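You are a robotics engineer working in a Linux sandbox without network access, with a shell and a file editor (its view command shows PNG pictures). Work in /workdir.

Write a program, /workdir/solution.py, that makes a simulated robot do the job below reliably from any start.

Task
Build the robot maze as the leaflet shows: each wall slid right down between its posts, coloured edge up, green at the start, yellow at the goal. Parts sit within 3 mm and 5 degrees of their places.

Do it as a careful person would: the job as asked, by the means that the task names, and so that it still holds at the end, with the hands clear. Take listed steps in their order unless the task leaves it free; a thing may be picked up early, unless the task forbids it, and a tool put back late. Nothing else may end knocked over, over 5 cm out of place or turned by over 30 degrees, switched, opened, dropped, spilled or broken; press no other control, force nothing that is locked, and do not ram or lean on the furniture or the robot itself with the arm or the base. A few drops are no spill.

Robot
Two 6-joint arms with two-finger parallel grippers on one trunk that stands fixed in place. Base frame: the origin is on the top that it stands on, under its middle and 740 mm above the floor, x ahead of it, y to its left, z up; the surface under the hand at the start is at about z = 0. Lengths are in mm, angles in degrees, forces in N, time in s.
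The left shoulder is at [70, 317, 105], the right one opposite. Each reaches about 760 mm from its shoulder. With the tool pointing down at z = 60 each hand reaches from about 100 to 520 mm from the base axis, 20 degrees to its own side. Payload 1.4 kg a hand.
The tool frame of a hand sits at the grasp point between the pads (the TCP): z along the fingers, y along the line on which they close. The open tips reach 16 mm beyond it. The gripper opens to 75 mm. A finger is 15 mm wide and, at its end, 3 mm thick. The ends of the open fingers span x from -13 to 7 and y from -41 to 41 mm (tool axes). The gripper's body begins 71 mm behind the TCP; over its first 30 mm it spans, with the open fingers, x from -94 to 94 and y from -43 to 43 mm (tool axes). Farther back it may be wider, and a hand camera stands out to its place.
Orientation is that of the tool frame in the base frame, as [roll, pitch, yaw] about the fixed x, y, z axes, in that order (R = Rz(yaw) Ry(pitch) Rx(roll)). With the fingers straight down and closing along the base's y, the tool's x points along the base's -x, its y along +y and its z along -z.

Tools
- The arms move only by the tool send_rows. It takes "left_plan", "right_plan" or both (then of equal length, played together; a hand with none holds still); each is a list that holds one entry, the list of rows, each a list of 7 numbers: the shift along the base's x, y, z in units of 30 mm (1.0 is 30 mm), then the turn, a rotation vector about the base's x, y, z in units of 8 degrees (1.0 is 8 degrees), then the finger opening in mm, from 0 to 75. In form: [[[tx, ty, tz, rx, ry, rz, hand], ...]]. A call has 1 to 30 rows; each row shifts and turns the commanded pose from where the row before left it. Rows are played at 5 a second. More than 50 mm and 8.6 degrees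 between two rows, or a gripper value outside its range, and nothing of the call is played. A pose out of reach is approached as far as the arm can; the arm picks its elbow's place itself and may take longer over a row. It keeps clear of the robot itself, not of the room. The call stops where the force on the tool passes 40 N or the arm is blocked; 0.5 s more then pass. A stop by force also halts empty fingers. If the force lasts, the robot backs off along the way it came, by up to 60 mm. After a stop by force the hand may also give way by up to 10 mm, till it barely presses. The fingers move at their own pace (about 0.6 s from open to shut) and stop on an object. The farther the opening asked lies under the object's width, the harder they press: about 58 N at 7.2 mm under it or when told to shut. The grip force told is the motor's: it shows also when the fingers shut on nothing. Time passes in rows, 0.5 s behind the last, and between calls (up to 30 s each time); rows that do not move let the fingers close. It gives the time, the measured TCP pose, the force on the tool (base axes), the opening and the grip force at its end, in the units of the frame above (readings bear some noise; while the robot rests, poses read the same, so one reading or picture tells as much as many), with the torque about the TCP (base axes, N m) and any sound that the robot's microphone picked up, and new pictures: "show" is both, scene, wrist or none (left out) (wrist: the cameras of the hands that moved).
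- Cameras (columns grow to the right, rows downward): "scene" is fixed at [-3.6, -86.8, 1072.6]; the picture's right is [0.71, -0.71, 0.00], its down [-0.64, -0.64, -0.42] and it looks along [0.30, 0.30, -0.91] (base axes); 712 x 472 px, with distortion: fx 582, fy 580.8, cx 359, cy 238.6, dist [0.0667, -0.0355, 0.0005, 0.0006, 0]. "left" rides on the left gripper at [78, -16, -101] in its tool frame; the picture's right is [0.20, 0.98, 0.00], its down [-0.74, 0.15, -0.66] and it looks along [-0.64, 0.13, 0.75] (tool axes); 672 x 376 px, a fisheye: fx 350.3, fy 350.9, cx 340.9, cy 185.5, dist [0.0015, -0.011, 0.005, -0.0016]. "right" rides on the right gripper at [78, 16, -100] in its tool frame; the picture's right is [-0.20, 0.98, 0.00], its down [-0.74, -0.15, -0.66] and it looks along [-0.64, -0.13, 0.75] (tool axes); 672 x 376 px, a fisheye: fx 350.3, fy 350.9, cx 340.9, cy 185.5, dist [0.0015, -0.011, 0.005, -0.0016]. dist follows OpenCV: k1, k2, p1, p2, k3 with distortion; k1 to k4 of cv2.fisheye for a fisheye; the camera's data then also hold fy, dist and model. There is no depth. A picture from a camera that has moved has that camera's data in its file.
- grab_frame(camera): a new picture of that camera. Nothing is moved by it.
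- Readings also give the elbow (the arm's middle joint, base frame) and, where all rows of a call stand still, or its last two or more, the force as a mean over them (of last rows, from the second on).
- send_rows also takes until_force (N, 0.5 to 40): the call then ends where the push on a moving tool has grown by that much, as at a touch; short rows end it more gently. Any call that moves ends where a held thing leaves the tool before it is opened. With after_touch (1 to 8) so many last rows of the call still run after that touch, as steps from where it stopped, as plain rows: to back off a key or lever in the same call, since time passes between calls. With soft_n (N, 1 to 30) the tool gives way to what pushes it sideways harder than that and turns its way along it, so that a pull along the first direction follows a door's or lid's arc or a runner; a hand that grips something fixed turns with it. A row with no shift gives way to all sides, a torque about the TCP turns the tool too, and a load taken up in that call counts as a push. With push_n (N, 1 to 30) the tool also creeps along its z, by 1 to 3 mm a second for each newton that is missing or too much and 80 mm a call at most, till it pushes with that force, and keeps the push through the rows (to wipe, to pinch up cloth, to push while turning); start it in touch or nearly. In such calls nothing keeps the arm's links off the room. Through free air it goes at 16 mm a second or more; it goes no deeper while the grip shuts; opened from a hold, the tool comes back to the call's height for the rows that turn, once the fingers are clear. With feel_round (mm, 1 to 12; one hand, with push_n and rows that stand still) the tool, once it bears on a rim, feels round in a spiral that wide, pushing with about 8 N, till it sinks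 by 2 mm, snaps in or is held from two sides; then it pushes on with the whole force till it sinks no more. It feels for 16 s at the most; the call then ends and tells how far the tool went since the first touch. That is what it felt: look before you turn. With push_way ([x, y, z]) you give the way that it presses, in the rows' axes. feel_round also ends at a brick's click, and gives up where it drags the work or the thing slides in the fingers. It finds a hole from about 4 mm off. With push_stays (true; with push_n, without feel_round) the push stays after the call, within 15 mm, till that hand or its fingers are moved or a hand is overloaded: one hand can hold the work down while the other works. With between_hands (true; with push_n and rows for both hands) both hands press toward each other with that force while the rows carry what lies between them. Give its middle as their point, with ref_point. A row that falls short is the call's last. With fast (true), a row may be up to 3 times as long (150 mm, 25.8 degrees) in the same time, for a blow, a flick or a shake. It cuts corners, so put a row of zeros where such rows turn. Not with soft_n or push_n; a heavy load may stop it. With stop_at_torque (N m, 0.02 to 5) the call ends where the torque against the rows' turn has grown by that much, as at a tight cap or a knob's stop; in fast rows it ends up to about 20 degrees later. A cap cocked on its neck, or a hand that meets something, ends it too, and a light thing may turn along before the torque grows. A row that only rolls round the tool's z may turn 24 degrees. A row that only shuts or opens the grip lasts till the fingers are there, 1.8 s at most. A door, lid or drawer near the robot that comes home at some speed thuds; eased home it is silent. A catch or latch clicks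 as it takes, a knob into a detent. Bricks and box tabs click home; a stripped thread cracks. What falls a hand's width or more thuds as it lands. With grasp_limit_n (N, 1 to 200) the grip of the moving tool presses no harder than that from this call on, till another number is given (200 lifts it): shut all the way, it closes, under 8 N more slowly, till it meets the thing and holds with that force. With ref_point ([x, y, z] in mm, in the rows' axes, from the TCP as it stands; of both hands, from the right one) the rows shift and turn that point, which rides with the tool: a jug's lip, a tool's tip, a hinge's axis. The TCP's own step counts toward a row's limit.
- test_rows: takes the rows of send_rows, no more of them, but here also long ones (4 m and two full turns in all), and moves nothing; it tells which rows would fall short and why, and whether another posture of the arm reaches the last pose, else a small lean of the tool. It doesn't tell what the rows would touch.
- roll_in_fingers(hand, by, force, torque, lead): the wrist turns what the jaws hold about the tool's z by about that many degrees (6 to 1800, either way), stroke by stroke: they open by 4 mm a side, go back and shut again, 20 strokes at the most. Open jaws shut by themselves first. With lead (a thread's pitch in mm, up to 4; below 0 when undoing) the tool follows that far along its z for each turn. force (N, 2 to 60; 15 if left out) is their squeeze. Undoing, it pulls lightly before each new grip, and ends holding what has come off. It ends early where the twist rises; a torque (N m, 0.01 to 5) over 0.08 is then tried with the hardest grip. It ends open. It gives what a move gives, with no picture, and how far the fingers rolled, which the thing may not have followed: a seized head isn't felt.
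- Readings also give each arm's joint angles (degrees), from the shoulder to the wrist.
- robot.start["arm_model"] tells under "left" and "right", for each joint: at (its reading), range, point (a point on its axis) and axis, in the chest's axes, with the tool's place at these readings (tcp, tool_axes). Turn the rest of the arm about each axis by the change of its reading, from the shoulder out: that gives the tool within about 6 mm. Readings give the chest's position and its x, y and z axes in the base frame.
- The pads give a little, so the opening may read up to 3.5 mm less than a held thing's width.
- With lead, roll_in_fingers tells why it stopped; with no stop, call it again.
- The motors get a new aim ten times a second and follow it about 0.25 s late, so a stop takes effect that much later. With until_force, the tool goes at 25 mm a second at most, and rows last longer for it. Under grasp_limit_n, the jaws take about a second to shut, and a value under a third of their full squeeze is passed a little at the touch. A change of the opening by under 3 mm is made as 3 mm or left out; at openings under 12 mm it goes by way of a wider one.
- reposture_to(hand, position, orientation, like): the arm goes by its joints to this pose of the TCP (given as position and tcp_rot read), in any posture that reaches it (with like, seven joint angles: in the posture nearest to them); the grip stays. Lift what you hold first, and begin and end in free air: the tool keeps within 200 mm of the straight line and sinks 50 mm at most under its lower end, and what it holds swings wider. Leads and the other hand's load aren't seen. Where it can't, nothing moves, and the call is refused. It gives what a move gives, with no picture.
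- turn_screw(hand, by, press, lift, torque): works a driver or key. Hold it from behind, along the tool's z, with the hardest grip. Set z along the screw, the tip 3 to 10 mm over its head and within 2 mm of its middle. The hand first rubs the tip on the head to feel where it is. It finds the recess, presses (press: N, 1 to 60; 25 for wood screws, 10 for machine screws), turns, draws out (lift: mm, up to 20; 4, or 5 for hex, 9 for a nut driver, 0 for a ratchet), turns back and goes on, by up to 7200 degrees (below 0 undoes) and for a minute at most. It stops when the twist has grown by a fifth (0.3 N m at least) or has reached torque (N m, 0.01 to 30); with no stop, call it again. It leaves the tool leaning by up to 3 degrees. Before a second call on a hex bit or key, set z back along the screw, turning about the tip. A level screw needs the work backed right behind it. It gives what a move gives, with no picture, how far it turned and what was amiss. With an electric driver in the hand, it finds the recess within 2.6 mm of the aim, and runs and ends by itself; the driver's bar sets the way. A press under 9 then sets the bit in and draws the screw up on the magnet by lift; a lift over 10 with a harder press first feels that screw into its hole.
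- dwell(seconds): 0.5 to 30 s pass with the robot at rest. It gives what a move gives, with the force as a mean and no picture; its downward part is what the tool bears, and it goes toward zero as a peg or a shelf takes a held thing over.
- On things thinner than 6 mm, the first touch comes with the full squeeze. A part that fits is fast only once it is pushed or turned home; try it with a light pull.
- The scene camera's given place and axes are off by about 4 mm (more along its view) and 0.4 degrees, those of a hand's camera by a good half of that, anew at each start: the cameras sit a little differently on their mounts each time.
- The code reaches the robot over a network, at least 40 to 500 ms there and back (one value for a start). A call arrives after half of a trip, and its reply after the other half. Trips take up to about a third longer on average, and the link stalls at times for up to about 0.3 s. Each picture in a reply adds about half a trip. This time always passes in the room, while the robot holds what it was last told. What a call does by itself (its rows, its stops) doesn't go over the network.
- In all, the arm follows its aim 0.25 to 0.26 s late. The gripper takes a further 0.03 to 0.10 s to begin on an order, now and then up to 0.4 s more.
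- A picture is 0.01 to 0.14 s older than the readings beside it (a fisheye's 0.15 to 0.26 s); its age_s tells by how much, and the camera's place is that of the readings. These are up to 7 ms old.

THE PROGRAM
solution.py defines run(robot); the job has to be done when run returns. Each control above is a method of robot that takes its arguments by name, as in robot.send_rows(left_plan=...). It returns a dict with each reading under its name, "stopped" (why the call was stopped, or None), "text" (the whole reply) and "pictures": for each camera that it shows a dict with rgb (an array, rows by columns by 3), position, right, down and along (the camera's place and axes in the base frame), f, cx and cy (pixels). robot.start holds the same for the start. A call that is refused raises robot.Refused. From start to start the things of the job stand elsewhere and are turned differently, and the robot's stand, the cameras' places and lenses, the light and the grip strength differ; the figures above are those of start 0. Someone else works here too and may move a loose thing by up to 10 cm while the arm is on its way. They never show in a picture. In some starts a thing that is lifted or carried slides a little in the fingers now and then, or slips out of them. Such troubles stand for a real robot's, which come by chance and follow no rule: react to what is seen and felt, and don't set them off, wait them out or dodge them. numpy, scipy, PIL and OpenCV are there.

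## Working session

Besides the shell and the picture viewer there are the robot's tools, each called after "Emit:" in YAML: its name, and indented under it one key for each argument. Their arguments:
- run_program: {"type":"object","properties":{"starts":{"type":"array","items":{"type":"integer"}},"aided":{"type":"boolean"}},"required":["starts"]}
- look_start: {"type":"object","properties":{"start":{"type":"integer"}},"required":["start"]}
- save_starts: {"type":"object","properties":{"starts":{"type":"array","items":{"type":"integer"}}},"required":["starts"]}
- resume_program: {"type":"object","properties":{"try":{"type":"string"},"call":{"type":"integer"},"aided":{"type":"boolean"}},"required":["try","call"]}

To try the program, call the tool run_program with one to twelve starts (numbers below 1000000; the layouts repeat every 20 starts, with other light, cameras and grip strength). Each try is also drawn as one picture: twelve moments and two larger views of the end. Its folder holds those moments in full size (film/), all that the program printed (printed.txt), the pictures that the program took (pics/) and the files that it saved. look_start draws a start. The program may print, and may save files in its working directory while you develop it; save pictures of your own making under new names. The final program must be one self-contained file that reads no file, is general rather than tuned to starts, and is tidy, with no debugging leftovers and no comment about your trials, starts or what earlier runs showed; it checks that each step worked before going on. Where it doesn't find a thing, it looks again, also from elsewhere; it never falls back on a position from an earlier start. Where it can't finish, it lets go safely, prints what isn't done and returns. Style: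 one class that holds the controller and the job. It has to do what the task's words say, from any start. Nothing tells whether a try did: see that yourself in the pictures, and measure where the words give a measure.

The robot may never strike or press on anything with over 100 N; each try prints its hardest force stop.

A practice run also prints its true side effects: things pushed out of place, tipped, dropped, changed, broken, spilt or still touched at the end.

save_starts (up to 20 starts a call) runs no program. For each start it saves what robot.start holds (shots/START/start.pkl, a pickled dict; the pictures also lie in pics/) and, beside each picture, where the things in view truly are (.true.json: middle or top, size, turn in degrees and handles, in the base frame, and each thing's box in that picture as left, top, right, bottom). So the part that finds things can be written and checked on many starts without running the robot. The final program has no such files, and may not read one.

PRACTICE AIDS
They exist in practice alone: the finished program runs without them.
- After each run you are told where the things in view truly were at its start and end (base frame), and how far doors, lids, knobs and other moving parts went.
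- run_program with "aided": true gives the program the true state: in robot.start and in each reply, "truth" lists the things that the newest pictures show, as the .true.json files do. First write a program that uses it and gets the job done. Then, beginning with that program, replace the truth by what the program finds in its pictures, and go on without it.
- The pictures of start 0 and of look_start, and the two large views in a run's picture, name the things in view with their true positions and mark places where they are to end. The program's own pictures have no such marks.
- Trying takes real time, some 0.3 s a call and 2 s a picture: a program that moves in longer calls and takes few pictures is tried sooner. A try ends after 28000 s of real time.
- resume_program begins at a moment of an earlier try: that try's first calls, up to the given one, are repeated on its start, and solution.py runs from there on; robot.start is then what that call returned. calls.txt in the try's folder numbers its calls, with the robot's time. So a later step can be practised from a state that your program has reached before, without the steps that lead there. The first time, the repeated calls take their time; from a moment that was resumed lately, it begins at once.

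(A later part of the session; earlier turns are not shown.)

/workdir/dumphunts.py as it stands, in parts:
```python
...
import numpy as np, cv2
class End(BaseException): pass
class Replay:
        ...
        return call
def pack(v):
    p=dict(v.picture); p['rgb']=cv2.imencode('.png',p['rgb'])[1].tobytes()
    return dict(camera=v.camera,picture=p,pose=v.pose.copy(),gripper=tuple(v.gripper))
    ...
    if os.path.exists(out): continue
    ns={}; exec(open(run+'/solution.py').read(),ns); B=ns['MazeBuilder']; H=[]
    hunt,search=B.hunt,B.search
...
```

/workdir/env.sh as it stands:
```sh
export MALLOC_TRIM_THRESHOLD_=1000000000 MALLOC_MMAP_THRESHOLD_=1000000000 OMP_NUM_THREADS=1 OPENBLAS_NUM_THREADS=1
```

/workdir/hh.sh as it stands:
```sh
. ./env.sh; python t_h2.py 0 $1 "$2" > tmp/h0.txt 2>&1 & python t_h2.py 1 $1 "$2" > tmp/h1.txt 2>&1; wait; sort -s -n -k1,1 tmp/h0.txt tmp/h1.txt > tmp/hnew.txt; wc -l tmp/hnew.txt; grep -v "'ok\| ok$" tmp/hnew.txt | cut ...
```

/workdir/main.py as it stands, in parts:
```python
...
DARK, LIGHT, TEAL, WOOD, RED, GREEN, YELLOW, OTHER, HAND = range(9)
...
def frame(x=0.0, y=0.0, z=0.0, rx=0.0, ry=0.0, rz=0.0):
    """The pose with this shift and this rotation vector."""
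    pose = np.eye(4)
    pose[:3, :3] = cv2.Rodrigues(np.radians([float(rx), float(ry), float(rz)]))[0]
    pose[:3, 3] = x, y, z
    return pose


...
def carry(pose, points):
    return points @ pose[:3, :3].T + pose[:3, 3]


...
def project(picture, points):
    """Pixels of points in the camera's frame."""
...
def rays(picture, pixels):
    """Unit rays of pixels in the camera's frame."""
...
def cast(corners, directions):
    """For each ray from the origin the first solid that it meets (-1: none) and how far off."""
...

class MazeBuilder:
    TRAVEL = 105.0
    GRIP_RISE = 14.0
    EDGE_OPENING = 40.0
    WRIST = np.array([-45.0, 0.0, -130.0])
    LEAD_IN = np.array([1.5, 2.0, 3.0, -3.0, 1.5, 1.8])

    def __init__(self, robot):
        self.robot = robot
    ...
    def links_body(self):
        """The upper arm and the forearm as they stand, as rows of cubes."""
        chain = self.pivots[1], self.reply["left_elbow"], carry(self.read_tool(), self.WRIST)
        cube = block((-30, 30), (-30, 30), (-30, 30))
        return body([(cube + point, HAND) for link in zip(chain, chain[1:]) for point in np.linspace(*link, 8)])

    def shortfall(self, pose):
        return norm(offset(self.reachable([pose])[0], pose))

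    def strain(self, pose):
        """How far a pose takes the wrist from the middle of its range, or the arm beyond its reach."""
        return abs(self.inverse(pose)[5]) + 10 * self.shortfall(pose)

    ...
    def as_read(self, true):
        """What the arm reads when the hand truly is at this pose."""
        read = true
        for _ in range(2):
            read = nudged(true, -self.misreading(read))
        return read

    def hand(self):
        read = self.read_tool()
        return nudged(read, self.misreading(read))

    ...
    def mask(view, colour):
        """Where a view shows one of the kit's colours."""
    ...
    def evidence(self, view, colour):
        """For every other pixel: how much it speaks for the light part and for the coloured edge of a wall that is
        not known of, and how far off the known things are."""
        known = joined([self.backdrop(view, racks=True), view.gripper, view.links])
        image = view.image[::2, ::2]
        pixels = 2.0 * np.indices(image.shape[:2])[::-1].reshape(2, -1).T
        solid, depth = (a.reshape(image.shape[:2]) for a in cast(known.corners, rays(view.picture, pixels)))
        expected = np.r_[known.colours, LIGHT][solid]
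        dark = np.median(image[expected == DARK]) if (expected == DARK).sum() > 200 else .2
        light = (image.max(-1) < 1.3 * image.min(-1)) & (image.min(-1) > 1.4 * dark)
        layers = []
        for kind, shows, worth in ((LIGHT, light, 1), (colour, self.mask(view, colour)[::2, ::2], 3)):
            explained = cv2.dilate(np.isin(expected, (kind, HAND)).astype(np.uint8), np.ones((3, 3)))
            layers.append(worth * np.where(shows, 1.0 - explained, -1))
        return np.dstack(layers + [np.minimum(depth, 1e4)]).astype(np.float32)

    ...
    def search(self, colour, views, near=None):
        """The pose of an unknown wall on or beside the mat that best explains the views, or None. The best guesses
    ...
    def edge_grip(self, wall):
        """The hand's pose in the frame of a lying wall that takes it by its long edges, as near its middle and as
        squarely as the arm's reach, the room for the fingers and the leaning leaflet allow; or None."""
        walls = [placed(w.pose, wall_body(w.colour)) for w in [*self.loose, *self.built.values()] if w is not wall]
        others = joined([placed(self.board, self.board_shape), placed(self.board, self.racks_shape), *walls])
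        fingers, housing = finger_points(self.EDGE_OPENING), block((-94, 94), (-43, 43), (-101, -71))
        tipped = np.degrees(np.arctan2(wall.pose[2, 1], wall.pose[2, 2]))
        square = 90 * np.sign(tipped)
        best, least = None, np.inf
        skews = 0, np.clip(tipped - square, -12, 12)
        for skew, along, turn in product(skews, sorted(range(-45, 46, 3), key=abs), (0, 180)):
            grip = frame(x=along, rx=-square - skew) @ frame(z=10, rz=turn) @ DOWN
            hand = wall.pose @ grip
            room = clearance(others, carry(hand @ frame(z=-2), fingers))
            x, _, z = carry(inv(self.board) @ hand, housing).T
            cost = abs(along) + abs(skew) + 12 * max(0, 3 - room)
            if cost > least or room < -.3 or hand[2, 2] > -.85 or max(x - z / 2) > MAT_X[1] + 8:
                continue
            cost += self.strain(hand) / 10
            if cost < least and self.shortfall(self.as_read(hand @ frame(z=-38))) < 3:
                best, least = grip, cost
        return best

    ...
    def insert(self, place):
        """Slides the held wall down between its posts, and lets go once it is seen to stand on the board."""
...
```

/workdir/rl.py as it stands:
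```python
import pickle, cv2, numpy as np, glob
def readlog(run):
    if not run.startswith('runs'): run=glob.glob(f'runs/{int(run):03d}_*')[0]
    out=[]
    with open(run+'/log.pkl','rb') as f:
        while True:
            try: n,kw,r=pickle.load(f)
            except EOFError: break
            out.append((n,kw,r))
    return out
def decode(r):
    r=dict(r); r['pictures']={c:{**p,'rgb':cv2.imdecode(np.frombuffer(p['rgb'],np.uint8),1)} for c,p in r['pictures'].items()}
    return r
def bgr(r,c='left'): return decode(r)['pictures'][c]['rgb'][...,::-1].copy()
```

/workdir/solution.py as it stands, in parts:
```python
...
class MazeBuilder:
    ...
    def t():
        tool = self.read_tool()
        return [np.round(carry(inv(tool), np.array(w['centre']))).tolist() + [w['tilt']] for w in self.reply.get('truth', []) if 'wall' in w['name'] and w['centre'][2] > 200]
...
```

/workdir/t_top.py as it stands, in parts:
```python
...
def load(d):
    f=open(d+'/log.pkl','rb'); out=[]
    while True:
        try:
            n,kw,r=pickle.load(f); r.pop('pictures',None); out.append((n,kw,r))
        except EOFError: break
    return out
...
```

```bash
cd /workdir && python - <<'E'
s=open('main.py').read()
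def rep(a,b):
    global s
    assert s.count(a)==1,(a,s.count(a)); s=s.replace(a,b)
rep('''            cost += self.strain(hand) / 10
            if cost < least and self.shortfall(self.as_read(hand @ frame(z=-38))) < 3:
''','''            cost += self.strain(hand) / 10
            off_foot = norm(hand[:2, 3] - self.pivots[0, :2]) > 125
            if cost < least and off_foot and self.shortfall(self.as_read(hand @ frame(z=-38))) < 3:
''')
open('main.py','w').write(s)
E
cat > t_scn.py <<'E'
import sys,pickle,io,contextlib,os,copy
from rl import *
import numpy as np, cv2, main as m
src=open('dumphunts.py').read(); exec(src[src.index('class End'):src.index('def pack')])
for run in sys.argv[1:]:
    out='tmp/scn_'+os.path.basename(run)+'.pkl'
    if not os.path.exists(out):
        ns={}; exec(open(run+'/solution.py').read(),ns); B=ns['MazeBuilder']; H=[]; r=Replay(run)
        hunt,view=B.hunt,B.view
        def v(s,c):
            o=view(s,c); o.reply=s.reply; return o
        def h(s,colour,vw):
            if vw.camera=='scene': H.append(dict(call=r.i,colour=colour,board=s.board.copy(),loose=copy.deepcopy(s.loose),built=copy.deepcopy(s.built),reply=vw.reply,truth=[t for t in r.truth if 'wall' in t['name']]))
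            return hunt(s,colour,vw)
        B.hunt,B.view=h,v
        with contextlib.redirect_stdout(io.StringIO()):
            try: B(r).run()
            except End: pass
        pickle.dump((r.start,H),open(out,'wb'))
    start,H=pickle.load(open(out,'rb'))
    class R: Refused=Exception
    R.start=start
    for d in H:
        s=m.MazeBuilder(R); s.board,s.loose,s.built,s.reply=d['board'],d['loose'],d['built'],d['reply']
        vw=s.view('scene'); p=s.search(d['colour'],[vw])
        print(run[5:],d['call'],None if p is None else np.round(p[:3,3]),[t['centre'] for t in d['truth'] if t['tilt']>3],flush=True)
        if d is H[-1]:
            im=(np.clip(vw.image,0,1)*255).astype(np.uint8)[...,::-1].copy()
            for c in vw.links.corners: cv2.polylines(im,[cv2.convexHull(m.project(vw.picture,c).astype(np.int32))],True,(0,255,0))
            cv2.imwrite('tmp/scn_'+os.path.basename(run)+'.png',im)
E
source env.sh; (python t_scn.py runs/026_start31 runs/024_start28 > tmp/s0.txt 2>&1 & python t_scn.py runs/024_start20 runs/026_start36 > tmp/s1.txt 2>&1; wait); cat tmp/s0.txt tmp/s1.txt
```

```text
026_start31 113 [365. 120.  23.] [[361.0, 124.0, 16.0]]
026_start31 200 None [[169.0, 202.0, 4.0]]
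026_start31 206 None [[169.0, 202.0, 4.0]]
026_start31 210 [271. 137.  20.] [[169.0, 202.0, 4.0]]
026_start31 214 [375. 237.  39.] [[169.0, 202.0, 4.0]]
026_start31 218 None [[169.0, 202.0, 4.0]]
026_start31 224 [265. 103.  17.] [[169.0, 202.0, 4.0]]
026_start31 228 None [[169.0, 202.0, 4.0]]
026_start31 234 None [[169.0, 202.0, 4.0]]
026_start31 238 [285. 138.  43.] [[169.0, 202.0, 4.0]]
026_start31 242 None [[169.0, 202.0, 4.0]]
026_start31 246 None [[169.0, 202.0, 4.0]]
026_start31 250 [261. 109.  14.] [[169.0, 202.0, 4.0]]
024_start28 54 [446.   5.  18.] []
024_start28 182 [223. 458.  38.] [[218.0, 477.0, 14.0]]
024_start28 225 [447.   5.  18.] []
024_start28 230 [433.  13.  17.] []
024_start28 236 [441. 461.  40.] [[357.0, -47.0, 4.0]]
024_start20 21 [401. 276.  16.] [[392.0, 265.0, 16.0]]
024_start20 23 [397. 280.  19.] [[392.0, 265.0, 16.0]]
024_start20 132 [281. 381.  27.] [[280.0, 372.0, 16.0]]
024_start20 167 [193. 414.  15.] [[328.0, -81.0, 4.0]]
024_start20 237 [198. 411.  26.] [[328.0, -81.0, 4.0]]
024_start20 246 [202. 415.  34.] [[328.0, -81.0, 4.0]]
024_start20 255 [199. 413.  30.] [[328.0, -81.0, 4.0]]
024_start20 264 [200. 413.  41.] [[328.0, -81.0, 4.0]]
024_start20 273 [202. 414.  28.] [[328.0, -81.0, 4.0]]
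026_start36 91 [287. 285.  28.] [[308.0, 294.0, 16.0]]
026_start36 183 [173. 267.  26.] [[178.0, 277.0, 5.0]]
026_start36 193 None [[178.0, 277.0, 5.0]]
026_start36 202 [152. 314.  23.] [[156.0, 328.0, 4.0]]
026_start36 211 None [[156.0, 328.0, 4.0]]
026_start36 221 [152. 311.  25.] [[156.0, 328.0, 4.0]]
026_start36 246 [152. 316.  22.] [[156.0, 328.0, 4.0]]
026_start36 256 [152. 316.  22.] [[156.0, 328.0, 4.0]]
026_start36 265 [152. 315.  23.] [[156.0, 328.0, 4.0]]
026_start36 280 [152. 317.  21.] [[156.0, 328.0, 4.0]]
```

```bash
cd /workdir && cat t_h2.py; cp tmp/hnew.txt tmp/hold.txt; wc -l tmp/hold.txt; sed -i 's/layers.append(worth \* np.where(shows, 1.0 - explained, -1))/layers.append(np.where(shows, worth * (1.0 - explained), -1))/' main.py; source env.sh; (python t_scn.py runs/026_start31 runs/024_start28 > tmp/s0.txt 2>&1 & python t_scn.py runs/024_start20 runs/026_start36 > tmp/s1.txt 2>&1; wait); cat tmp/s0.txt tmp/s1.txt
```

```text
import sys,glob,pickle,types,time,importlib
from rl import readlog,decode
import numpy as np,cv2
M=importlib.import_module(sys.argv[2] if len(sys.argv)>2 and __name__=='__main__' else 'main'); globals().update({k:v for k,v in vars(M).items() if not k.startswith('__')})
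np.set_printoptions(suppress=True,precision=1,linewidth=200)
S0=readlog('runs/016_start3')[0][2]
def load():
    for f in sorted(glob.glob('hunts/*.pkl')):
        for d in pickle.load(open(f,'rb')): yield d
def builder(d):
    s=MazeBuilder(types.SimpleNamespace(start=decode(S0),Refused=Exception))
    s.board=d['board']; s.mount=d['mount']; s.loose=[wall_at(*w) for w in d['loose']]; s.built=dict(enumerate(wall_at(*w) for w in d['built']))
    s.held=d['held'] and wall_at(*d['held']); views=[]
    for v in d['views']:
        p=dict(v['picture']); p['rgb']=cv2.imdecode(np.frombuffer(p['rgb'],np.uint8),1)
        s.reply={'pictures':{v['camera']:p},'left_opening':60}
        w=s.view(v['camera']); w.pose=v['pose']; w.gripper=Body(*v['gripper']); views.append(w)
    return s,views
def unknown(d):
    n=int(d['run'].split('start')[1]); bx=280 if n%20 in (3,13,14) else 330
    T=frame(bx,280,12)@inv(d['board']); known=[(c,(T@p)[:3,3]) for c,p in d['loose']+d['built']]
    out=[]
    for t in d['truth']:
        if t['name'].startswith(NAME[d['colour']]) and t['centre'][2]<70 and all(c!=d['colour'] or norm(p[:2]-t['centre'][:2])>14 for c,p in known): out.append(t)
    return T,out
def err(T,ts,pose):
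    p=T@pose
    if not ts: return 'FALSE',p[:3,3]
    t=min(ts,key=lambda t:norm(p[:3,3]-t['centre']))
    e=np.r_[p[:3,3]-t['centre'],(heading(p[:3,0])-t['yaw']+90)%180-90,np.degrees(np.arccos(np.clip(p[2,2],-1,1)))-t['tilt']]
    return ('ok' if norm(e[:3])<5 and abs(e[3])<4 and abs(e[4])<8 else 'BAD'),t['centre'],t['tilt'],e
if __name__=='__main__':
  last=None
  for k,d in enumerate(load()):
    T,ts=unknown(d); key=(d['run'],str([(t['centre'],t['tilt']) for t in ts]),len(d['views']),d['views'][0]['camera'])
    dup=key==last; last=key
    if dup or k%2!=int(sys.argv[1]) or (len(sys.argv)>3 and not eval(sys.argv[3])): continue
    s,views=builder(d); q=list(views[1:]); t=time.time()
    first=s.search(d['colour'],views[:1])
    tag=f"{k} {d['run'][5:]} c{d['call']} {views[0].camera[0]}"
    if first is None: print(tag,'first None','MISS '+str([(t['centre'],t['tilt']) for t in ts]) if ts else 'ok',flush=True)
    else:
        e=err(T,ts,first)
        print(tag,'first',"ok" if ts and norm(e[3][:2])<32 else e,flush=True)
    if len(views)<3: continue
    s.settle=lambda *a:None; s.locate=lambda v:True; s.view=lambda c:q.pop(0)
    se=s.search
    first=frame(*np.mean([carry(v.pose@inv(s.mount),np.array([-45,0,100])) for v in views[1:]],0))
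    cs=[carry(inv(T),np.array(t['centre'])) for t in ts]; cs=[c for c in cs if norm(c[:2]-first[:2,3])<75]
    if cs: first=frame(*(min(cs,key=lambda c:norm(c[:2]-first[:2,3]))+[10,-8,5]))
    elif ts: continue
    s.search=lambda c,v,near=None: first if near is None else se(c,v,near)
    sh=[]; rf=s.refit; s.refit=lambda v,w:(sh.append(round(float(rf(v,w)),2)),sh[-1])[1]
    w=s.hunt(d['colour'],views[0])
    print(tag,('MISS' if ts else 'ok None',[(t['centre'],t['tilt']) for t in ts]) if w is None else err(T,ts,w.pose),sh,flush=True)
91 tmp/hold.txt
026_start31 113 [363. 120.  25.] [[361.0, 124.0, 16.0]]
026_start31 200 None [[169.0, 202.0, 4.0]]
026_start31 206 None [[169.0, 202.0, 4.0]]
026_start31 210 [266. 139.  38.] [[169.0, 202.0, 4.0]]
026_start31 214 [373. 238.  43.] [[169.0, 202.0, 4.0]]
026_start31 218 [326. 396.  27.] [[169.0, 202.0, 4.0]]
026_start31 224 [264. 105.  19.] [[169.0, 202.0, 4.0]]
026_start31 228 [195. 408.  17.] [[169.0, 202.0, 4.0]]
026_start31 234 None [[169.0, 202.0, 4.0]]
026_start31 238 None [[169.0, 202.0, 4.0]]
026_start31 242 [362. 231.  44.] [[169.0, 202.0, 4.0]]
026_start31 246 None [[169.0, 202.0, 4.0]]
026_start31 250 [262. 106.  13.] [[169.0, 202.0, 4.0]]
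024_start28 54 [428.  -2.  40.] []
024_start28 182 [223. 454.  38.] [[218.0, 477.0, 14.0]]
024_start28 225 [436.  13.  18.] []
024_start28 230 [437.  14.  16.] []
024_start28 236 [434.  12.  19.] [[357.0, -47.0, 4.0]]
024_start20 21 [401. 279.  16.] [[392.0, 265.0, 16.0]]
024_start20 23 [397. 277.  17.] [[392.0, 265.0, 16.0]]
024_start20 132 [282. 380.  28.] [[280.0, 372.0, 16.0]]
024_start20 167 [322. -76.  22.] [[328.0, -81.0, 4.0]]
024_start20 237 [320. -78.  19.] [[328.0, -81.0, 4.0]]
024_start20 246 [200. 413.  36.] [[328.0, -81.0, 4.0]]
024_start20 255 [321. -76.  22.] [[328.0, -81.0, 4.0]]
024_start20 264 [200. 414.  24.] [[328.0, -81.0, 4.0]]
024_start20 273 [200. 414.  41.] [[328.0, -81.0, 4.0]]
026_start36 91 [284. 280.  45.] [[308.0, 294.0, 16.0]]
026_start36 183 [172. 267.  27.] [[178.0, 277.0, 5.0]]
026_start36 193 [171. 266.  26.] [[178.0, 277.0, 5.0]]
026_start36 202 [150. 318.  22.] [[156.0, 328.0, 4.0]]
026_start36 211 [150. 318.  21.] [[156.0, 328.0, 4.0]]
026_start36 221 [151. 314.  24.] [[156.0, 328.0, 4.0]]
026_start36 246 [151. 317.  21.] [[156.0, 328.0, 4.0]]
026_start36 256 [149. 318.  19.] [[156.0, 328.0, 4.0]]
026_start36 265 [153. 314.  23.] [[156.0, 328.0, 4.0]]
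026_start36 280 [150. 316.  21.] [[156.0, 328.0, 4.0]]
```

View /workdir/tmp/scn_024_start20.png

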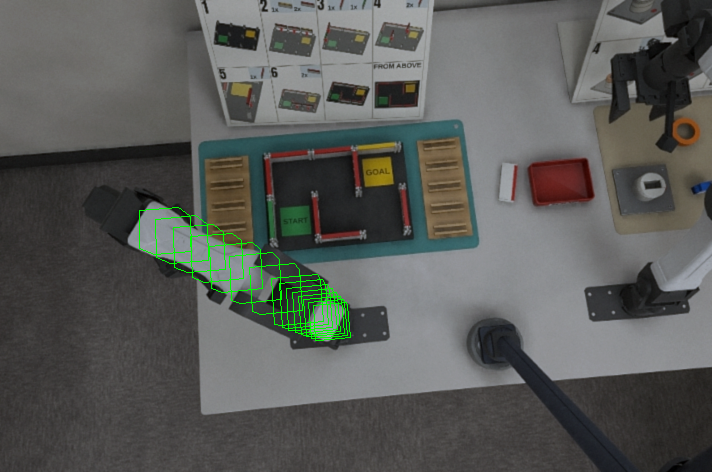

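```bash
cd /workdir && source env.sh && sed -i 's/cube = block((-30, 30), (-30, 30), (-30, 30))/cube = block((-42, 42), (-42, 42), (-20, 70))/' main.py && cat > tmp/t.py <<'E'
import pickle,numpy as np,cv2,sys
sys.path.insert(0,'.')
import main as m
start,H=pickle.load(open('tmp/scn_026_start31.pkl','rb'))
class R: Refused=Exception
R.start=start
d=H[1]
s=m.MazeBuilder(R); s.board,s.loose,s.built,s.reply=d['board'],d['loose'],d['built'],d['reply']
v=s.view('scene'); e=s.evidence(v,m.RED)
im=(np.clip(v.image,0,1)*255).astype(np.uint8)[...,::-1].copy()
u,w=m.project(v.picture,m.carry(m.inv(v.pose),np.array([173,199,8.]))).astype(int); print(u,w)
print(im[w-12:w+2,u,::-1])
mk=s.mask(v,m.RED)
a=im[60:360,60:560]; b=np.dstack([mk*255]*3)[60:360,60:560]
ev=cv2.resize(np.dstack([e[...,0]*0,np.clip(e[...,0],0,1),np.clip(e[...,1],0,1)]),None,fx=2,fy=2,interpolation=0)[60:360,60:560]*255
cv2.imwrite('tmp/a.png',np.hstack([a,b,ev.astype(np.uint8)]))
E
python tmp/t.py
```

```text
402 286
[[ 84 111 115]
 [135 148 152]
 [143 147 151]
 [147 140 144]
 [154 126 129]
 [143  89  88]
 [142  76  76]
 [146  96  96]
 [204 183 185]
 [197 196 198]
 [192 196 198]
 [192 196 198]
 [191 195 197]
 [190 195 197]]
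```

View /workdir/tmp/a.png

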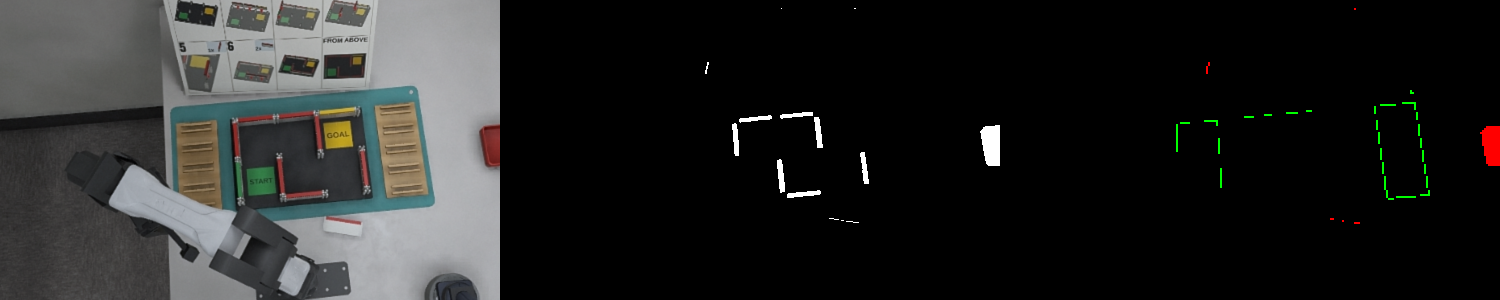

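```bash
cd /workdir && python - <<'E'
s=open('main.py').read()
old=s[s.index("        image = view.image[::2, ::2]\n"):s.index("        return np.dstack(layers")]
new='''        image, square = view.image, np.ones((3, 3))
        pixels = np.indices(image.shape[:2])[::-1, ::2, ::2].transpose(1, 2, 0)
        met = cast(known.corners, rays(view.picture, pixels).reshape(-1, 3))
        solid, depth = (a.reshape(pixels.shape[:2]) for a in met)
        expected = np.r_[known.colours, LIGHT][solid]
        dark = np.median(image[::2, ::2][expected == DARK]) if (expected == DARK).sum() > 200 else .2
        grey = (image.max(-1) < 1.3 * image.min(-1)) & (image.min(-1) > 1.4 * dark)
        light = cv2.morphologyEx(grey.astype(np.uint8), cv2.MORPH_OPEN, square)
        layers = []
        for kind, shows, worth in ((LIGHT, light, 1), (colour, cv2.dilate(self.mask(view, colour), square), 3)):
            explained = cv2.dilate(np.isin(expected, (kind, HAND)).astype(np.uint8), square)
            layers.append(np.where(shows[::2, ::2], worth * (1.0 - explained), -1))
'''
s=s.replace(old,new)
open('main.py','w').write(s)
E
source env.sh; (python t_scn.py runs/026_start31 runs/024_start28 > tmp/s0.txt 2>&1 & python t_scn.py runs/024_start20 runs/026_start36 > tmp/s1.txt 2>&1; wait); cat tmp/s0.txt tmp/s1.txt; sed -i "s/s.reply={'pictures':{v\['camera'\]:p},'left_opening':60}/s.reply={**S0,'pictures':{v['camera']:p},'left_opening':60,'left_elbow':[60,400,360],'left_position':[190,543,128],'left_tcp_rot':[178,0,-147]}/" t_h2.py; sh hh.sh main True
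```

```text
026_start31 113 [360. 124.  34.] [[361.0, 124.0, 16.0]]
026_start31 200 [182. 196.  21.] [[169.0, 202.0, 4.0]]
026_start31 206 [181. 195.  22.] [[169.0, 202.0, 4.0]]
026_start31 210 None [[169.0, 202.0, 4.0]]
026_start31 214 [181. 195.  23.] [[169.0, 202.0, 4.0]]
026_start31 218 [183. 198.  20.] [[169.0, 202.0, 4.0]]
026_start31 224 None [[169.0, 202.0, 4.0]]
026_start31 228 [183. 199.  20.] [[169.0, 202.0, 4.0]]
026_start31 234 [182. 196.  21.] [[169.0, 202.0, 4.0]]
026_start31 238 None [[169.0, 202.0, 4.0]]
026_start31 242 [183. 201.  22.] [[169.0, 202.0, 4.0]]
026_start31 246 [183. 198.  20.] [[169.0, 202.0, 4.0]]
026_start31 250 None [[169.0, 202.0, 4.0]]
024_start28 54 [441.  13.  19.] []
024_start28 182 [220. 449.  44.] [[218.0, 477.0, 14.0]]
024_start28 225 [435.  12.  18.] []
024_start28 230 [437.  13.  17.] []
024_start28 236 [436.  15.  16.] [[357.0, -47.0, 4.0]]
024_start20 21 [409. 275.   8.] [[392.0, 265.0, 16.0]]
024_start20 23 [388. 277.  43.] [[392.0, 265.0, 16.0]]
024_start20 132 [281. 380.  39.] [[280.0, 372.0, 16.0]]
024_start20 167 [327. -73.  25.] [[328.0, -81.0, 4.0]]
024_start20 237 [324. -74.  18.] [[328.0, -81.0, 4.0]]
024_start20 246 [326. -75.  18.] [[328.0, -81.0, 4.0]]
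024_start20 255 [324. -74.  19.] [[328.0, -81.0, 4.0]]
024_start20 264 [323. -74.  19.] [[328.0, -81.0, 4.0]]
024_start20 273 [324. -74.  18.] [[328.0, -81.0, 4.0]]
026_start36 91 [284. 280.  43.] [[308.0, 294.0, 16.0]]
026_start36 183 [168. 265.  27.] [[178.0, 277.0, 5.0]]
026_start36 193 [168. 263.  29.] [[178.0, 277.0, 5.0]]
026_start36 202 [148. 315.  20.] [[156.0, 328.0, 4.0]]
026_start36 211 [148. 313.  24.] [[156.0, 328.0, 4.0]]
026_start36 221 [148. 313.  22.] [[156.0, 328.0, 4.0]]
026_start36 246 [148. 311.  24.] [[156.0, 328.0, 4.0]]
026_start36 256 [148. 312.  28.] [[156.0, 328.0, 4.0]]
026_start36 265 [148. 313.  24.] [[156.0, 328.0, 4.0]]
026_start36 280 [148. 314.  25.] [[156.0, 328.0, 4.0]]
Still running in the background as job /tmp/bash_jobs.1000/a9cad1270554 (pid 8517).
```

```bash
cd /workdir; ls /tmp/bash_jobs.1000/a9cad1270554; cat /tmp/bash_jobs.1000/a9cad1270554/rc; tail -30 /tmp/bash_jobs.1000/a9cad1270554/stdout; tail /tmp/bash_jobs.1000/a9cad1270554/stderr; cat hh.sh; ls
```

```text
pid
stderr
stdout
waiter
026_start31 228 [183. 199.  20.] [[169.0, 202.0, 4.0]]
026_start31 234 [182. 196.  21.] [[169.0, 202.0, 4.0]]
026_start31 238 None [[169.0, 202.0, 4.0]]
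026_start31 242 [183. 201.  22.] [[169.0, 202.0, 4.0]]
026_start31 246 [183. 198.  20.] [[169.0, 202.0, 4.0]]
026_start31 250 None [[169.0, 202.0, 4.0]]
024_start28 54 [441.  13.  19.] []
024_start28 182 [220. 449.  44.] [[218.0, 477.0, 14.0]]
024_start28 225 [435.  12.  18.] []
024_start28 230 [437.  13.  17.] []
024_start28 236 [436.  15.  16.] [[357.0, -47.0, 4.0]]
024_start20 21 [409. 275.   8.] [[392.0, 265.0, 16.0]]
024_start20 23 [388. 277.  43.] [[392.0, 265.0, 16.0]]
024_start20 132 [281. 380.  39.] [[280.0, 372.0, 16.0]]
024_start20 167 [327. -73.  25.] [[328.0, -81.0, 4.0]]
024_start20 237 [324. -74.  18.] [[328.0, -81.0, 4.0]]
024_start20 246 [326. -75.  18.] [[328.0, -81.0, 4.0]]
024_start20 255 [324. -74.  19.] [[328.0, -81.0, 4.0]]
024_start20 264 [323. -74.  19.] [[328.0, -81.0, 4.0]]
024_start20 273 [324. -74.  18.] [[328.0, -81.0, 4.0]]
026_start36 91 [284. 280.  43.] [[308.0, 294.0, 16.0]]
026_start36 183 [168. 265.  27.] [[178.0, 277.0, 5.0]]
026_start36 193 [168. 263.  29.] [[178.0, 277.0, 5.0]]
026_start36 202 [148. 315.  20.] [[156.0, 328.0, 4.0]]
026_start36 211 [148. 313.  24.] [[156.0, 328.0, 4.0]]
026_start36 221 [148. 313.  22.] [[156.0, 328.0, 4.0]]
026_start36 246 [148. 311.  24.] [[156.0, 328.0, 4.0]]
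026_start36 256 [148. 312.  28.] [[156.0, 328.0, 4.0]]
026_start36 265 [148. 313.  24.] [[156.0, 328.0, 4.0]]
026_start36 280 [148. 314.  25.] [[156.0, 328.0, 4.0]]
. ./env.sh; python t_h2.py 0 $1 "$2" > tmp/h0.txt 2>&1 & python t_h2.py 1 $1 "$2" > tmp/h1.txt 2>&1; wait; sort -s -n -k1,1 tmp/h0.txt tmp/h1.txt > tmp/hnew.txt; wc -l tmp/hnew.txt; grep -v "'ok\| ok$" tmp/hnew.txt | cut -c1-190
calib.py
cases.py
devtail.py
devtail_v1.py
dl.py
dumphunts.py
env.sh
exp1.py
exp2.py
exp3.py
exp4.py
faults1.py
faults2.py
fr.pkl
geo.py
hh.sh
hunt.py
hunts
kin.py
main.py
main_v1.py
main_v2.py
main_v3.py
main_v4.py
main_v5.py
main_v5b.py
main_v6.py
main_v6a.py
main_v6b.py
main_v7a.py
mk.sh
mont.py
par.pkl
pics
rec.py
replay.py
rl.py
runs
shots
solution.py
st.py
start0
summ.py
t_fin.py
t_h2.py
t_held.py
t_hunt.py
t_hunt2.py
t_j4.py
t_j4b.py
t_lag.py
t_mat.py
t_pol.py
t_reach.py
t_rep.py
t_res.py
t_room.py
t_scene.py
t_scn.py
t_shift.py
t_top.py
tmp
trk.py
v.pycat: /tmp/bash_jobs.1000/a9cad1270554/rc: No such file or directory
```

```bash
cd /workdir; sed -n 1,420p main.py
```

```text
"""Builds the robot maze: takes each wall by its faces and slides it down between its posts.
A wall that has fallen over is searched for and stood up again first.

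Poses are 4 x 4 matrices, lengths in mm, angles in degrees. The world frame is the base frame
as the scene camera gives it; the hand camera measures the hand against the board in that frame.
"""
import re
from collections import namedtuple
from contextlib import suppress
from itertools import product
from types import SimpleNamespace

import cv2
import numpy as np
from numpy.linalg import inv, norm
from scipy.spatial.transform import Rotation

DARK, LIGHT, TEAL, WOOD, RED, GREEN, YELLOW, OTHER, HAND = range(9)
TINT = np.array([(.27, .27, .28), (.72, .71, .69), (.30, .58, .57), (.66, .50, .31), (.72, .16, .15),
                 (.24, .66, .34), (.95, .78, .12), (.5, .5, .5), (.2, .2, .2)])
NAME = {RED: "red", GREEN: "green", YELLOW: "yellow"}

# The kit. The board's frame lies on the middle of its top, with x up the leaflet's plan and y to its left.
PITCH, BOARD_TOP, RACK_TOP, POST_HEIGHT = 90.0, 12.0, 7.0, 32.0
WALL_HEIGHT, MAT_X = 32.0, (-135.0, 148.0)
START_TILE, GOAL_TILE = np.array([-45.0, 90.0, 0.0]), np.array([45.0, -90.0, 0.0])
# The leaflet's walls in the order of its steps: step, colour, middle and heading on the board.
LEAFLET = [(2, YELLOW, 90, -90, 90), (2, RED, 90, 0, 90), (2, RED, 90, 90, 90),
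           (3, RED, 45, 135, 0), (3, GREEN, -45, 135, 0),
           (4, RED, -45, 45, 0), (4, RED, 45, -45, 0),
           (5, RED, -45, -135, 0),
           (6, RED, -90, 0, 90), (6, RED, -90, -90, 90)]
# Places on the board that the leaflet leaves free, with room for a wall along y and the fingers beside it.
FREE_SPOTS = [(-45, -45), (45, 45)]

EDGES = np.array([(0, 1), (1, 2), (2, 3), (3, 0), (4, 5), (5, 6), (6, 7), (7, 4), (0, 4), (1, 5), (2, 6), (3, 7)])
FACES = np.array([(0, 2, 1), (4, 5, 6), (0, 1, 5), (1, 2, 6), (2, 3, 7), (3, 0, 4)])
JOINTS = [0, 1, 3, 4, 5, 6]
DOWN = np.diag([-1.0, 1.0, -1.0, 1.0])

Body = namedtuple("Body", "corners colours")


def frame(x=0.0, y=0.0, z=0.0, rx=0.0, ry=0.0, rz=0.0):
    """The pose with this shift and this rotation vector."""
    pose = np.eye(4)
    pose[:3, :3] = cv2.Rodrigues(np.radians([float(rx), float(ry), float(rz)]))[0]
    pose[:3, 3] = x, y, z
    return pose


def offset(a, b):
    """Shift and rotation vector that take pose b to pose a, in the axes that both are given in."""
    turn = Rotation.from_matrix(a[:3, :3] @ b[:3, :3].T).as_rotvec(degrees=True)
    return np.r_[a[:3, 3] - b[:3, 3], turn]


def nudged(pose, step):
    """The pose after such a shift and turn."""
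    out = frame(*(pose[:3, 3] + step[:3]), *step[3:])
    out[:3, :3] = out[:3, :3] @ pose[:3, :3]
    return out


def lifted(pose, by):
    return frame(z=by) @ pose


def carry(pose, points):
    return points @ pose[:3, :3].T + pose[:3, 3]


def heading(axis):
    return np.degrees(np.arctan2(axis[1], axis[0]))


def block(x, y, z, top_x=None, top_y=None):
    """The corners of a box, or of a frustum where its top is given."""
    def ring(xs, ys, height):
        (x0, x1), (y0, y1) = sorted(xs), sorted(ys)
        return [(x0, y0, height), (x1, y0, height), (x1, y1, height), (x0, y1, height)]
    return np.array(ring(x, y, z[0]) + ring(top_x or x, top_y or y, z[1]), float)


def body(parts):
    return Body(np.array([p[0] for p in parts]).reshape(-1, 8, 3), np.array([p[1] for p in parts], int))


def placed(pose, thing):
    return Body(carry(pose, thing.corners), thing.colours)


def joined(things):
    things = [body([])] + list(things)
    return Body(np.concatenate([t.corners for t in things]), np.concatenate([t.colours for t in things]))


def wall_body(colour):
    """A wall about its middle: x along it, z toward the coloured edge."""
    parts = [(block((-38.3, 38.3), (-4, 4), (9.6, 16)), colour),
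             (block((-38.3, 38.3), (-4, 4), (-16, 9.6)), LIGHT)]
    parts += [(block((38.3 * s, 42 * s), (-1.55, 1.55), (-16, 16)), LIGHT) for s in (-1, 1)]
    return body(parts)


def wall_at(colour, pose):
    return SimpleNamespace(colour=colour, pose=pose)


def lying(wall):
    return wall.pose[2, 2] < .7


def levelled(wall):
    """A wall's pose, turned about its coloured edge till it stands upright or lies flat."""
    edge = frame(*carry(wall.pose, np.array([0, 0, 13])), rz=heading(wall.pose[:3, 0]))
    return edge @ frame(rx=90 * lying(wall) * np.sign(wall.pose[2, 1])) @ frame(z=-13)


def apart(a, b):
    """The level distance between two walls' middles."""
    return norm(a.pose[:2, 3] - b.pose[:2, 3])


def sits_at(place, wall):
    """Whether a wall that was seen (None: none was) is right down in a place."""
    if wall is None:
        return False
    miss = offset(wall.pose, place.pose)
    return norm(miss[:3]) < 2.6 and norm(miss[3:]) < 4


def blocks(place, wall):
    """Whether a loose wall is in the way of a wall that is to go into a place, or of the fingers on it."""
    points = [(x, 0, z) for x in range(-36, 37, 4) for z in (-12, -4, 4)]
    points += [(x, y, 6) for x in (-10, 0, 10) for y in (-12, 12)]
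    return clearance(placed(wall.pose, wall_body(wall.colour)), carry(place.pose, np.array(points))) < 4


def post_places():
    return np.array([(i * PITCH, j * PITCH, 0) for i in (-1, 0, 1) for j in (-1.5, -.5, .5, 1.5)])


def board_body():
    parts = [(block(MAT_X, (-172, 172), (-12, -9)), TEAL),
             (block((-104.8, 104.8), (-149.8, 149.8), (-9, 0)), DARK),
             (block((-30.1, 30.1), (-30.1, 30.1), (0, .1)) + START_TILE, GREEN),
             (block((-30.1, 30.1), (-30.1, 30.1), (0, .1)) + GOAL_TILE, YELLOW)]
    for post in post_places():
        parts.append((block((-2.5, 2.5), (-2.5, 2.5), (0, 31)) + post, LIGHT))
        for a in (-1, 1):
            for b in (-1, 1):
                x, y = (2 * a, 6.1 * a), (2 * b, 6.1 * b)
                parts.append((block(x, y, (0, 30)) + post, LIGHT))
                parts.append((block(x, y, (30, 32.2), (3.5 * a, 5.3 * a), (3.5 * b, 5.3 * b)) + post, LIGHT))
    return body(parts)


def racks_body():
    """The two racks beside the board and the mat under them, in the board's frame."""
    parts = []
    for y in (-226, 226):
        parts.append((block(MAT_X, (-56, 56), (-12, -9)) + (0, y, 0), TEAL))
        parts.append((block((-109, 109), (-46, 46), (-9, -5)) + (0, y, 0), WOOD))
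        parts += [(block((4.7 * s, 8.7 * s), (-33, 33), (-5, 3)) + (x, y, 0), WOOD)
                  for x in range(-92, 93, 46) for s in (-1, 1)]
    return body(parts)


def hand_body(opening):
    """What of the gripper may hide things from its camera, in the tool frame, with a margin."""
    inner = max(opening / 2 - 2.5, 0)
    parts = [(block((-62, 20), (s * inner, s * (opening / 2 + 27)), (-62, 18.5),
                    (-11, 10), (s * inner, s * (opening / 2 + 5.5))), HAND) for s in (-1, 1)]
    return body(parts + [(block((-94, 30), (-75, 75), (-95, -55)), HAND)])


def finger_points(opening):
    """Points all over the fingers but for their very tips, in the tool frame."""
    return np.array([(x, side * (opening / 2 + depth * (3 + .27 * up)), 16 - up)
                     for up in (4, 7, 11, 16, 24, 32, 44) for side in (-1, 1) for depth in (0, .5, 1)
                     for x in np.linspace(-11 - .6 * up, 8 + .13 * up, 9)])


def hue_and_light(colours):
    """Colours as their shares of red, green and blue, which shade leaves alone, and their brightness."""
    total = colours.sum(-1, keepdims=True)
    return np.concatenate([(colours + .03) / (total + .09), total / 3], -1)


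def project(picture, points):
    """Pixels of points in the camera's frame."""
    x, y, z = points[..., 0], points[..., 1], points[..., 2]
    k = picture["dist"]
    if picture["model"] == "fisheye":
        r = np.hypot(x, y) + 1e-12
        t = np.arctan2(r, z)
        s = t * (1 + t**2 * (k[0] + t**2 * (k[1] + t**2 * (k[2] + t**2 * k[3])))) / r
        u, v = x * s, y * s
    else:
        x, y = x / z, y / z
        r2 = x * x + y * y
        s = 1 + r2 * (k[0] + r2 * (k[1] + r2 * k[4]))
        u = x * s + 2 * k[2] * x * y + k[3] * (r2 + 2 * x * x)
        v = y * s + k[2] * (r2 + 2 * y * y) + 2 * k[3] * x * y
    return np.stack([picture["f"] * u + picture["cx"], picture["fy"] * v + picture["cy"]], -1)


def rays(picture, pixels):
    """Unit rays of pixels in the camera's frame."""
    x, y = (pixels[..., 0] - picture["cx"]) / picture["f"], (pixels[..., 1] - picture["cy"]) / picture["fy"]
    k = picture["dist"]
    if picture["model"] == "fisheye":
        t = d = np.hypot(x, y) + 1e-12
        for _ in range(3):
            t = d / (1 + t**2 * (k[0] + t**2 * (k[1] + t**2 * (k[2] + t**2 * k[3]))))
        return np.stack([x * np.sin(t) / d, y * np.sin(t) / d, np.cos(t)], -1)
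    a, b = x, y
    for _ in range(5):
        r2 = a * a + b * b
        s = 1 + r2 * (k[0] + r2 * (k[1] + r2 * k[4]))
        a, b = ((x - 2 * k[2] * a * b - k[3] * (r2 + 2 * a * a)) / s,
                (y - k[2] * (r2 + 2 * b * b) - 2 * k[3] * a * b) / s)
    out = np.stack([a, b, np.ones_like(a)], -1)
    return out / norm(out, axis=-1, keepdims=True)


def planes(corners):
    """The outward normals of the solids' faces, and how far along them the faces lie from the origin."""
    a, b, c = (corners[:, FACES[:, i]] for i in range(3))
    normal = np.cross(b - a, c - a)
    normal /= norm(normal, axis=-1, keepdims=True)
    return normal, (normal * a).sum(-1)


def clearance(thing, points):
    """About how near to a body these points come (below 0: into it)."""
    normal, level = planes(thing.corners)
    return (normal @ points.T - level[..., None]).max(1).min()


def cast(corners, directions):
    """For each ray from the origin the first solid that it meets (-1: none) and how far off."""
    normal, level = planes(corners)
    middle = corners.mean(1)
    reach = (middle**2).sum(1) - ((corners - middle[:, None])**2).sum(-1).max(1)
    least = np.where(reach > 0, np.sqrt(np.abs(reach)), -np.inf).astype(np.float32)
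    i, j = np.nonzero(directions.astype(np.float32) @ middle.T.astype(np.float32) > least)
    slope = np.einsum("kfc,kc->kf", normal[j], directions[i]) + 1e-15
    t = level[j] / slope
    enter, leave = np.where(slope < 0, t, -np.inf).max(1), np.where(slope > 0, t, np.inf).min(1)
    keep = np.nonzero((enter < leave) & (enter > 0))[0]
    keep = keep[np.argsort(-enter[keep])]
    solid, depth = np.full(len(directions), -1), np.full(len(directions), np.inf)
    solid[i[keep]], depth[i[keep]] = j[keep], enter[keep]
    return solid, depth


class MazeBuilder:
    TRAVEL = 105.0
    GRIP_RISE = 14.0
    EDGE_OPENING = 40.0
    WRIST = np.array([-45.0, 0.0, -130.0])
    LEAD_IN = np.array([1.5, 2.0, 3.0, -3.0, 1.5, 1.8])

    def __init__(self, robot):
        self.robot = robot
        self.mishaps = (RuntimeError, robot.Refused)
        self.reply = robot.start
        model = robot.start["arm_model"]["left"]
        chest = np.eye(4)
        chest[:3, :3], chest[:3, 3] = np.array(robot.start["chest axes"]).T, robot.start["chest position"]
        self.home_joints = np.array(model["at"])[JOINTS]
        self.ends = np.array(model["range"])[JOINTS]
        self.limits = self.ends + [2.5, -2.5]
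        self.pivots = carry(chest, np.array(model["point"])[JOINTS])
        axes = np.array(model["axis"])[JOINTS] @ chest[:3, :3].T
        self.axes = axes / norm(axes, axis=1, keepdims=True)
        tool = frame(*model["tcp"])
        tool[:3, :3] = Rotation.from_matrix(np.array(model["tool_axes"]).T).as_matrix()
        self.home_tool = chest @ tool
        self.aim = self.read_tool()
        self.mount = inv(self.aim) @ self.camera_pose(robot.start["pictures"]["left"])
        self.grip = 75.0
        self.sightings = []
        self.weights = None
        self.board = None
        self.board_shape = board_body()
        self.racks_shape = racks_body()
        self.loose = []
        self.tried = []
        self.built = {}
        self.held = None
        self.both_ends_seen = False
        self.taken_from = None
        self.pad_side = 0.0
        self.random = np.random.default_rng(0)

    # ------------------------------------------------------------------ the arm

    def read_tool(self):
        pose = frame(*self.reply["left_position"])
        pose[:3, :3] = Rotation.from_euler("xyz", self.reply["left_tcp_rot"], degrees=True).as_matrix()
        return pose

    def forward(self, joints):
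        """The tool's pose at these joint angles, and how it moves with each of them."""
        pose, pivots, axes = np.eye(4), [], []
        for pivot, axis, angle in zip(self.pivots, self.axes, joints - self.home_joints):
            pivots.append(carry(pose, pivot))
            axes.append(pose[:3, :3] @ axis)
            turn = frame(0, 0, 0, *(axis * angle))
            turn[:3, 3] = pivot - turn[:3, :3] @ pivot
            pose = pose @ turn
        pose, axes = pose @ self.home_tool, np.array(axes)
        return pose, np.r_[np.radians(np.cross(axes, pose[:3, 3] - np.array(pivots))).T, axes.T]

    def inverse(self, pose):
        """Joint angles within their limits that come nearest to the pose."""
        wrist = carry(pose, self.WRIST) - self.pivots[0]
        swing = heading(wrist) * self.axes[0][2]
        roll = heading(-pose[:3, 0]) - heading(wrist)
        joints = np.clip([swing, 15, 100, 65, 90, (roll + 180) % 360 - 180], *self.limits.T)
        for _ in range(30):
            now, jacobian = self.forward(joints)
            error, free = offset(pose, now), np.ones(6, bool)
            for _ in range(2):
                part = jacobian * free
                step = np.linalg.solve(part.T @ part + .01 * np.eye(6), part.T @ error)
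                free &= ~((joints <= self.limits[:, 0]) & (step < 0) | (joints >= self.limits[:, 1]) & (step > 0))
            joints = np.clip(joints + step / max(1, np.abs(step).max() / 20), *self.limits.T)
            if np.abs(step).max() < 2e-3:
                break
        return joints

    def reachable(self, poses):
        """These poses, with the tool leaning where the arm cannot hold it as asked."""
        return [self.forward(self.inverse(pose))[0] for pose in poses]

    def links_body(self):
        """The upper arm and the forearm as they stand, as rows of cubes."""
        chain = self.pivots[1], self.reply["left_elbow"], carry(self.read_tool(), self.WRIST)
        cube = block((-42, 42), (-42, 42), (-20, 70))
        return body([(cube + point, HAND) for link in zip(chain, chain[1:]) for point in np.linspace(*link, 8)])

    def shortfall(self, pose):
        return norm(offset(self.reachable([pose])[0], pose))

    def strain(self, pose):
        """How far a pose takes the wrist from the middle of its range, or the arm beyond its reach."""
        return abs(self.inverse(pose)[5]) + 10 * self.shortfall(pose)

    def error_terms(self, joints):
        """How joint offsets, the camera's mount, the world's place and sag each put the hand off its reading."""
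        pose, jacobian = self.forward(joints)
        mount = np.kron(np.eye(2), pose[:3, :3]) * [2, 2, 3, .4, .4, .4]
        world = np.eye(6) * [10, 10, 3, .3, .3, .6]
        world[:3, 3:] = np.radians(np.cross(world[3:, 3:], pose[:3, 3] - self.board[:3, 3])).T
        sag = (jacobian * jacobian[2] / 5)[:, 1:4]
        return np.c_[2 * jacobian, mount, world, sag], pose[:3, 3]

    @staticmethod
    def kernel(a, b):
        near = np.exp(-.5 * (norm(a[1] - b[1]) / 150)**2)
        return a[0] @ b[0].T + near * np.diag([1, 1, 1, .6, .6, .3])**2

    def learn(self, read, true):
        """Adds a sighting to the Gaussian process that tells the hand's true pose from its reading."""
        terms = self.error_terms(self.inverse(read))
        self.sightings = self.sightings[-39:] + [(terms, offset(true, read))]
        gram = np.block([[self.kernel(a, b) for b, _ in self.sightings] for a, _ in self.sightings])
        noise = np.tile([.5, .5, .4, .15, .15, .15], len(self.sightings))**2
        seen = np.concatenate([s for _, s in self.sightings])
        self.weights = np.linalg.solve(gram + np.diag(noise), seen).reshape(-1, 6)

    def misreading(self, read):
        if not self.sightings:
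            return np.zeros(6)
        terms = self.error_terms(self.inverse(read))
        return sum(self.kernel(terms, s) @ w for (s, _), w in zip(self.sightings, self.weights))

    def as_read(self, true):
        """What the arm reads when the hand truly is at this pose."""
        read = true
        for _ in range(2):
            read = nudged(true, -self.misreading(read))
        return read

    def hand(self):
        read = self.read_tool()
        return nudged(read, self.misreading(read))

    def line(self, start, end, pace=35.0, turn=8.0):
        """Poses from start to end, a row apart; the wrist turns by way of the middle of its range."""
        yaws = [heading(-p[:3, 0]) for p in (start, end)]
        first, last = (frame(rz=-yaw)[:3, :3] @ p[:3, :3] for yaw, p in zip(yaws, (start, end)))
        lean = Rotation.from_matrix(last @ first.T).as_rotvec(degrees=True)
        shift = end[:3, 3] - start[:3, 3]
        count = int(max(1, np.ceil(norm(shift) / pace), np.ceil((abs(yaws[1] - yaws[0]) + norm(lean)) / turn)))
        poses = []
        for s in np.arange(1, count + 1) / count:
            pose = frame(*(start[:3, 3] + s * shift), rz=yaws[0] + s * (yaws[1] - yaws[0]))
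            pose[:3, :3] = pose[:3, :3] @ frame(0, 0, 0, *(s * lean))[:3, :3] @ first
            poses.append(pose)
        return poses

    def play(self, poses, grip=None, show="none"):
        """Sends the hand through these poses; a stop or a pose out of reach raises an error."""
        self.grip = self.grip if grip is None else float(grip)
        poses = [pose for step in zip([self.aim] + poses, poses) for pose in self.line(*step, 45, 8.4)]
        for first in range(0, len(poses), 30):
            rows, aim = [], self.aim
            for pose in poses[first:first + 30]:
                rows.append([*map(float, offset(pose, aim) / [30, 30, 30, 8, 8, 8]), self.grip])
                aim = pose
            last = first + 30 >= len(poses)
            self.reply = self.robot.send_rows(left_plan=[rows], show=show if last else "none")
            self.aim = aim
            if self.reply["stopped"] or "out of reach" in self.reply["text"]:
                self.aim = self.halted_aim()
```

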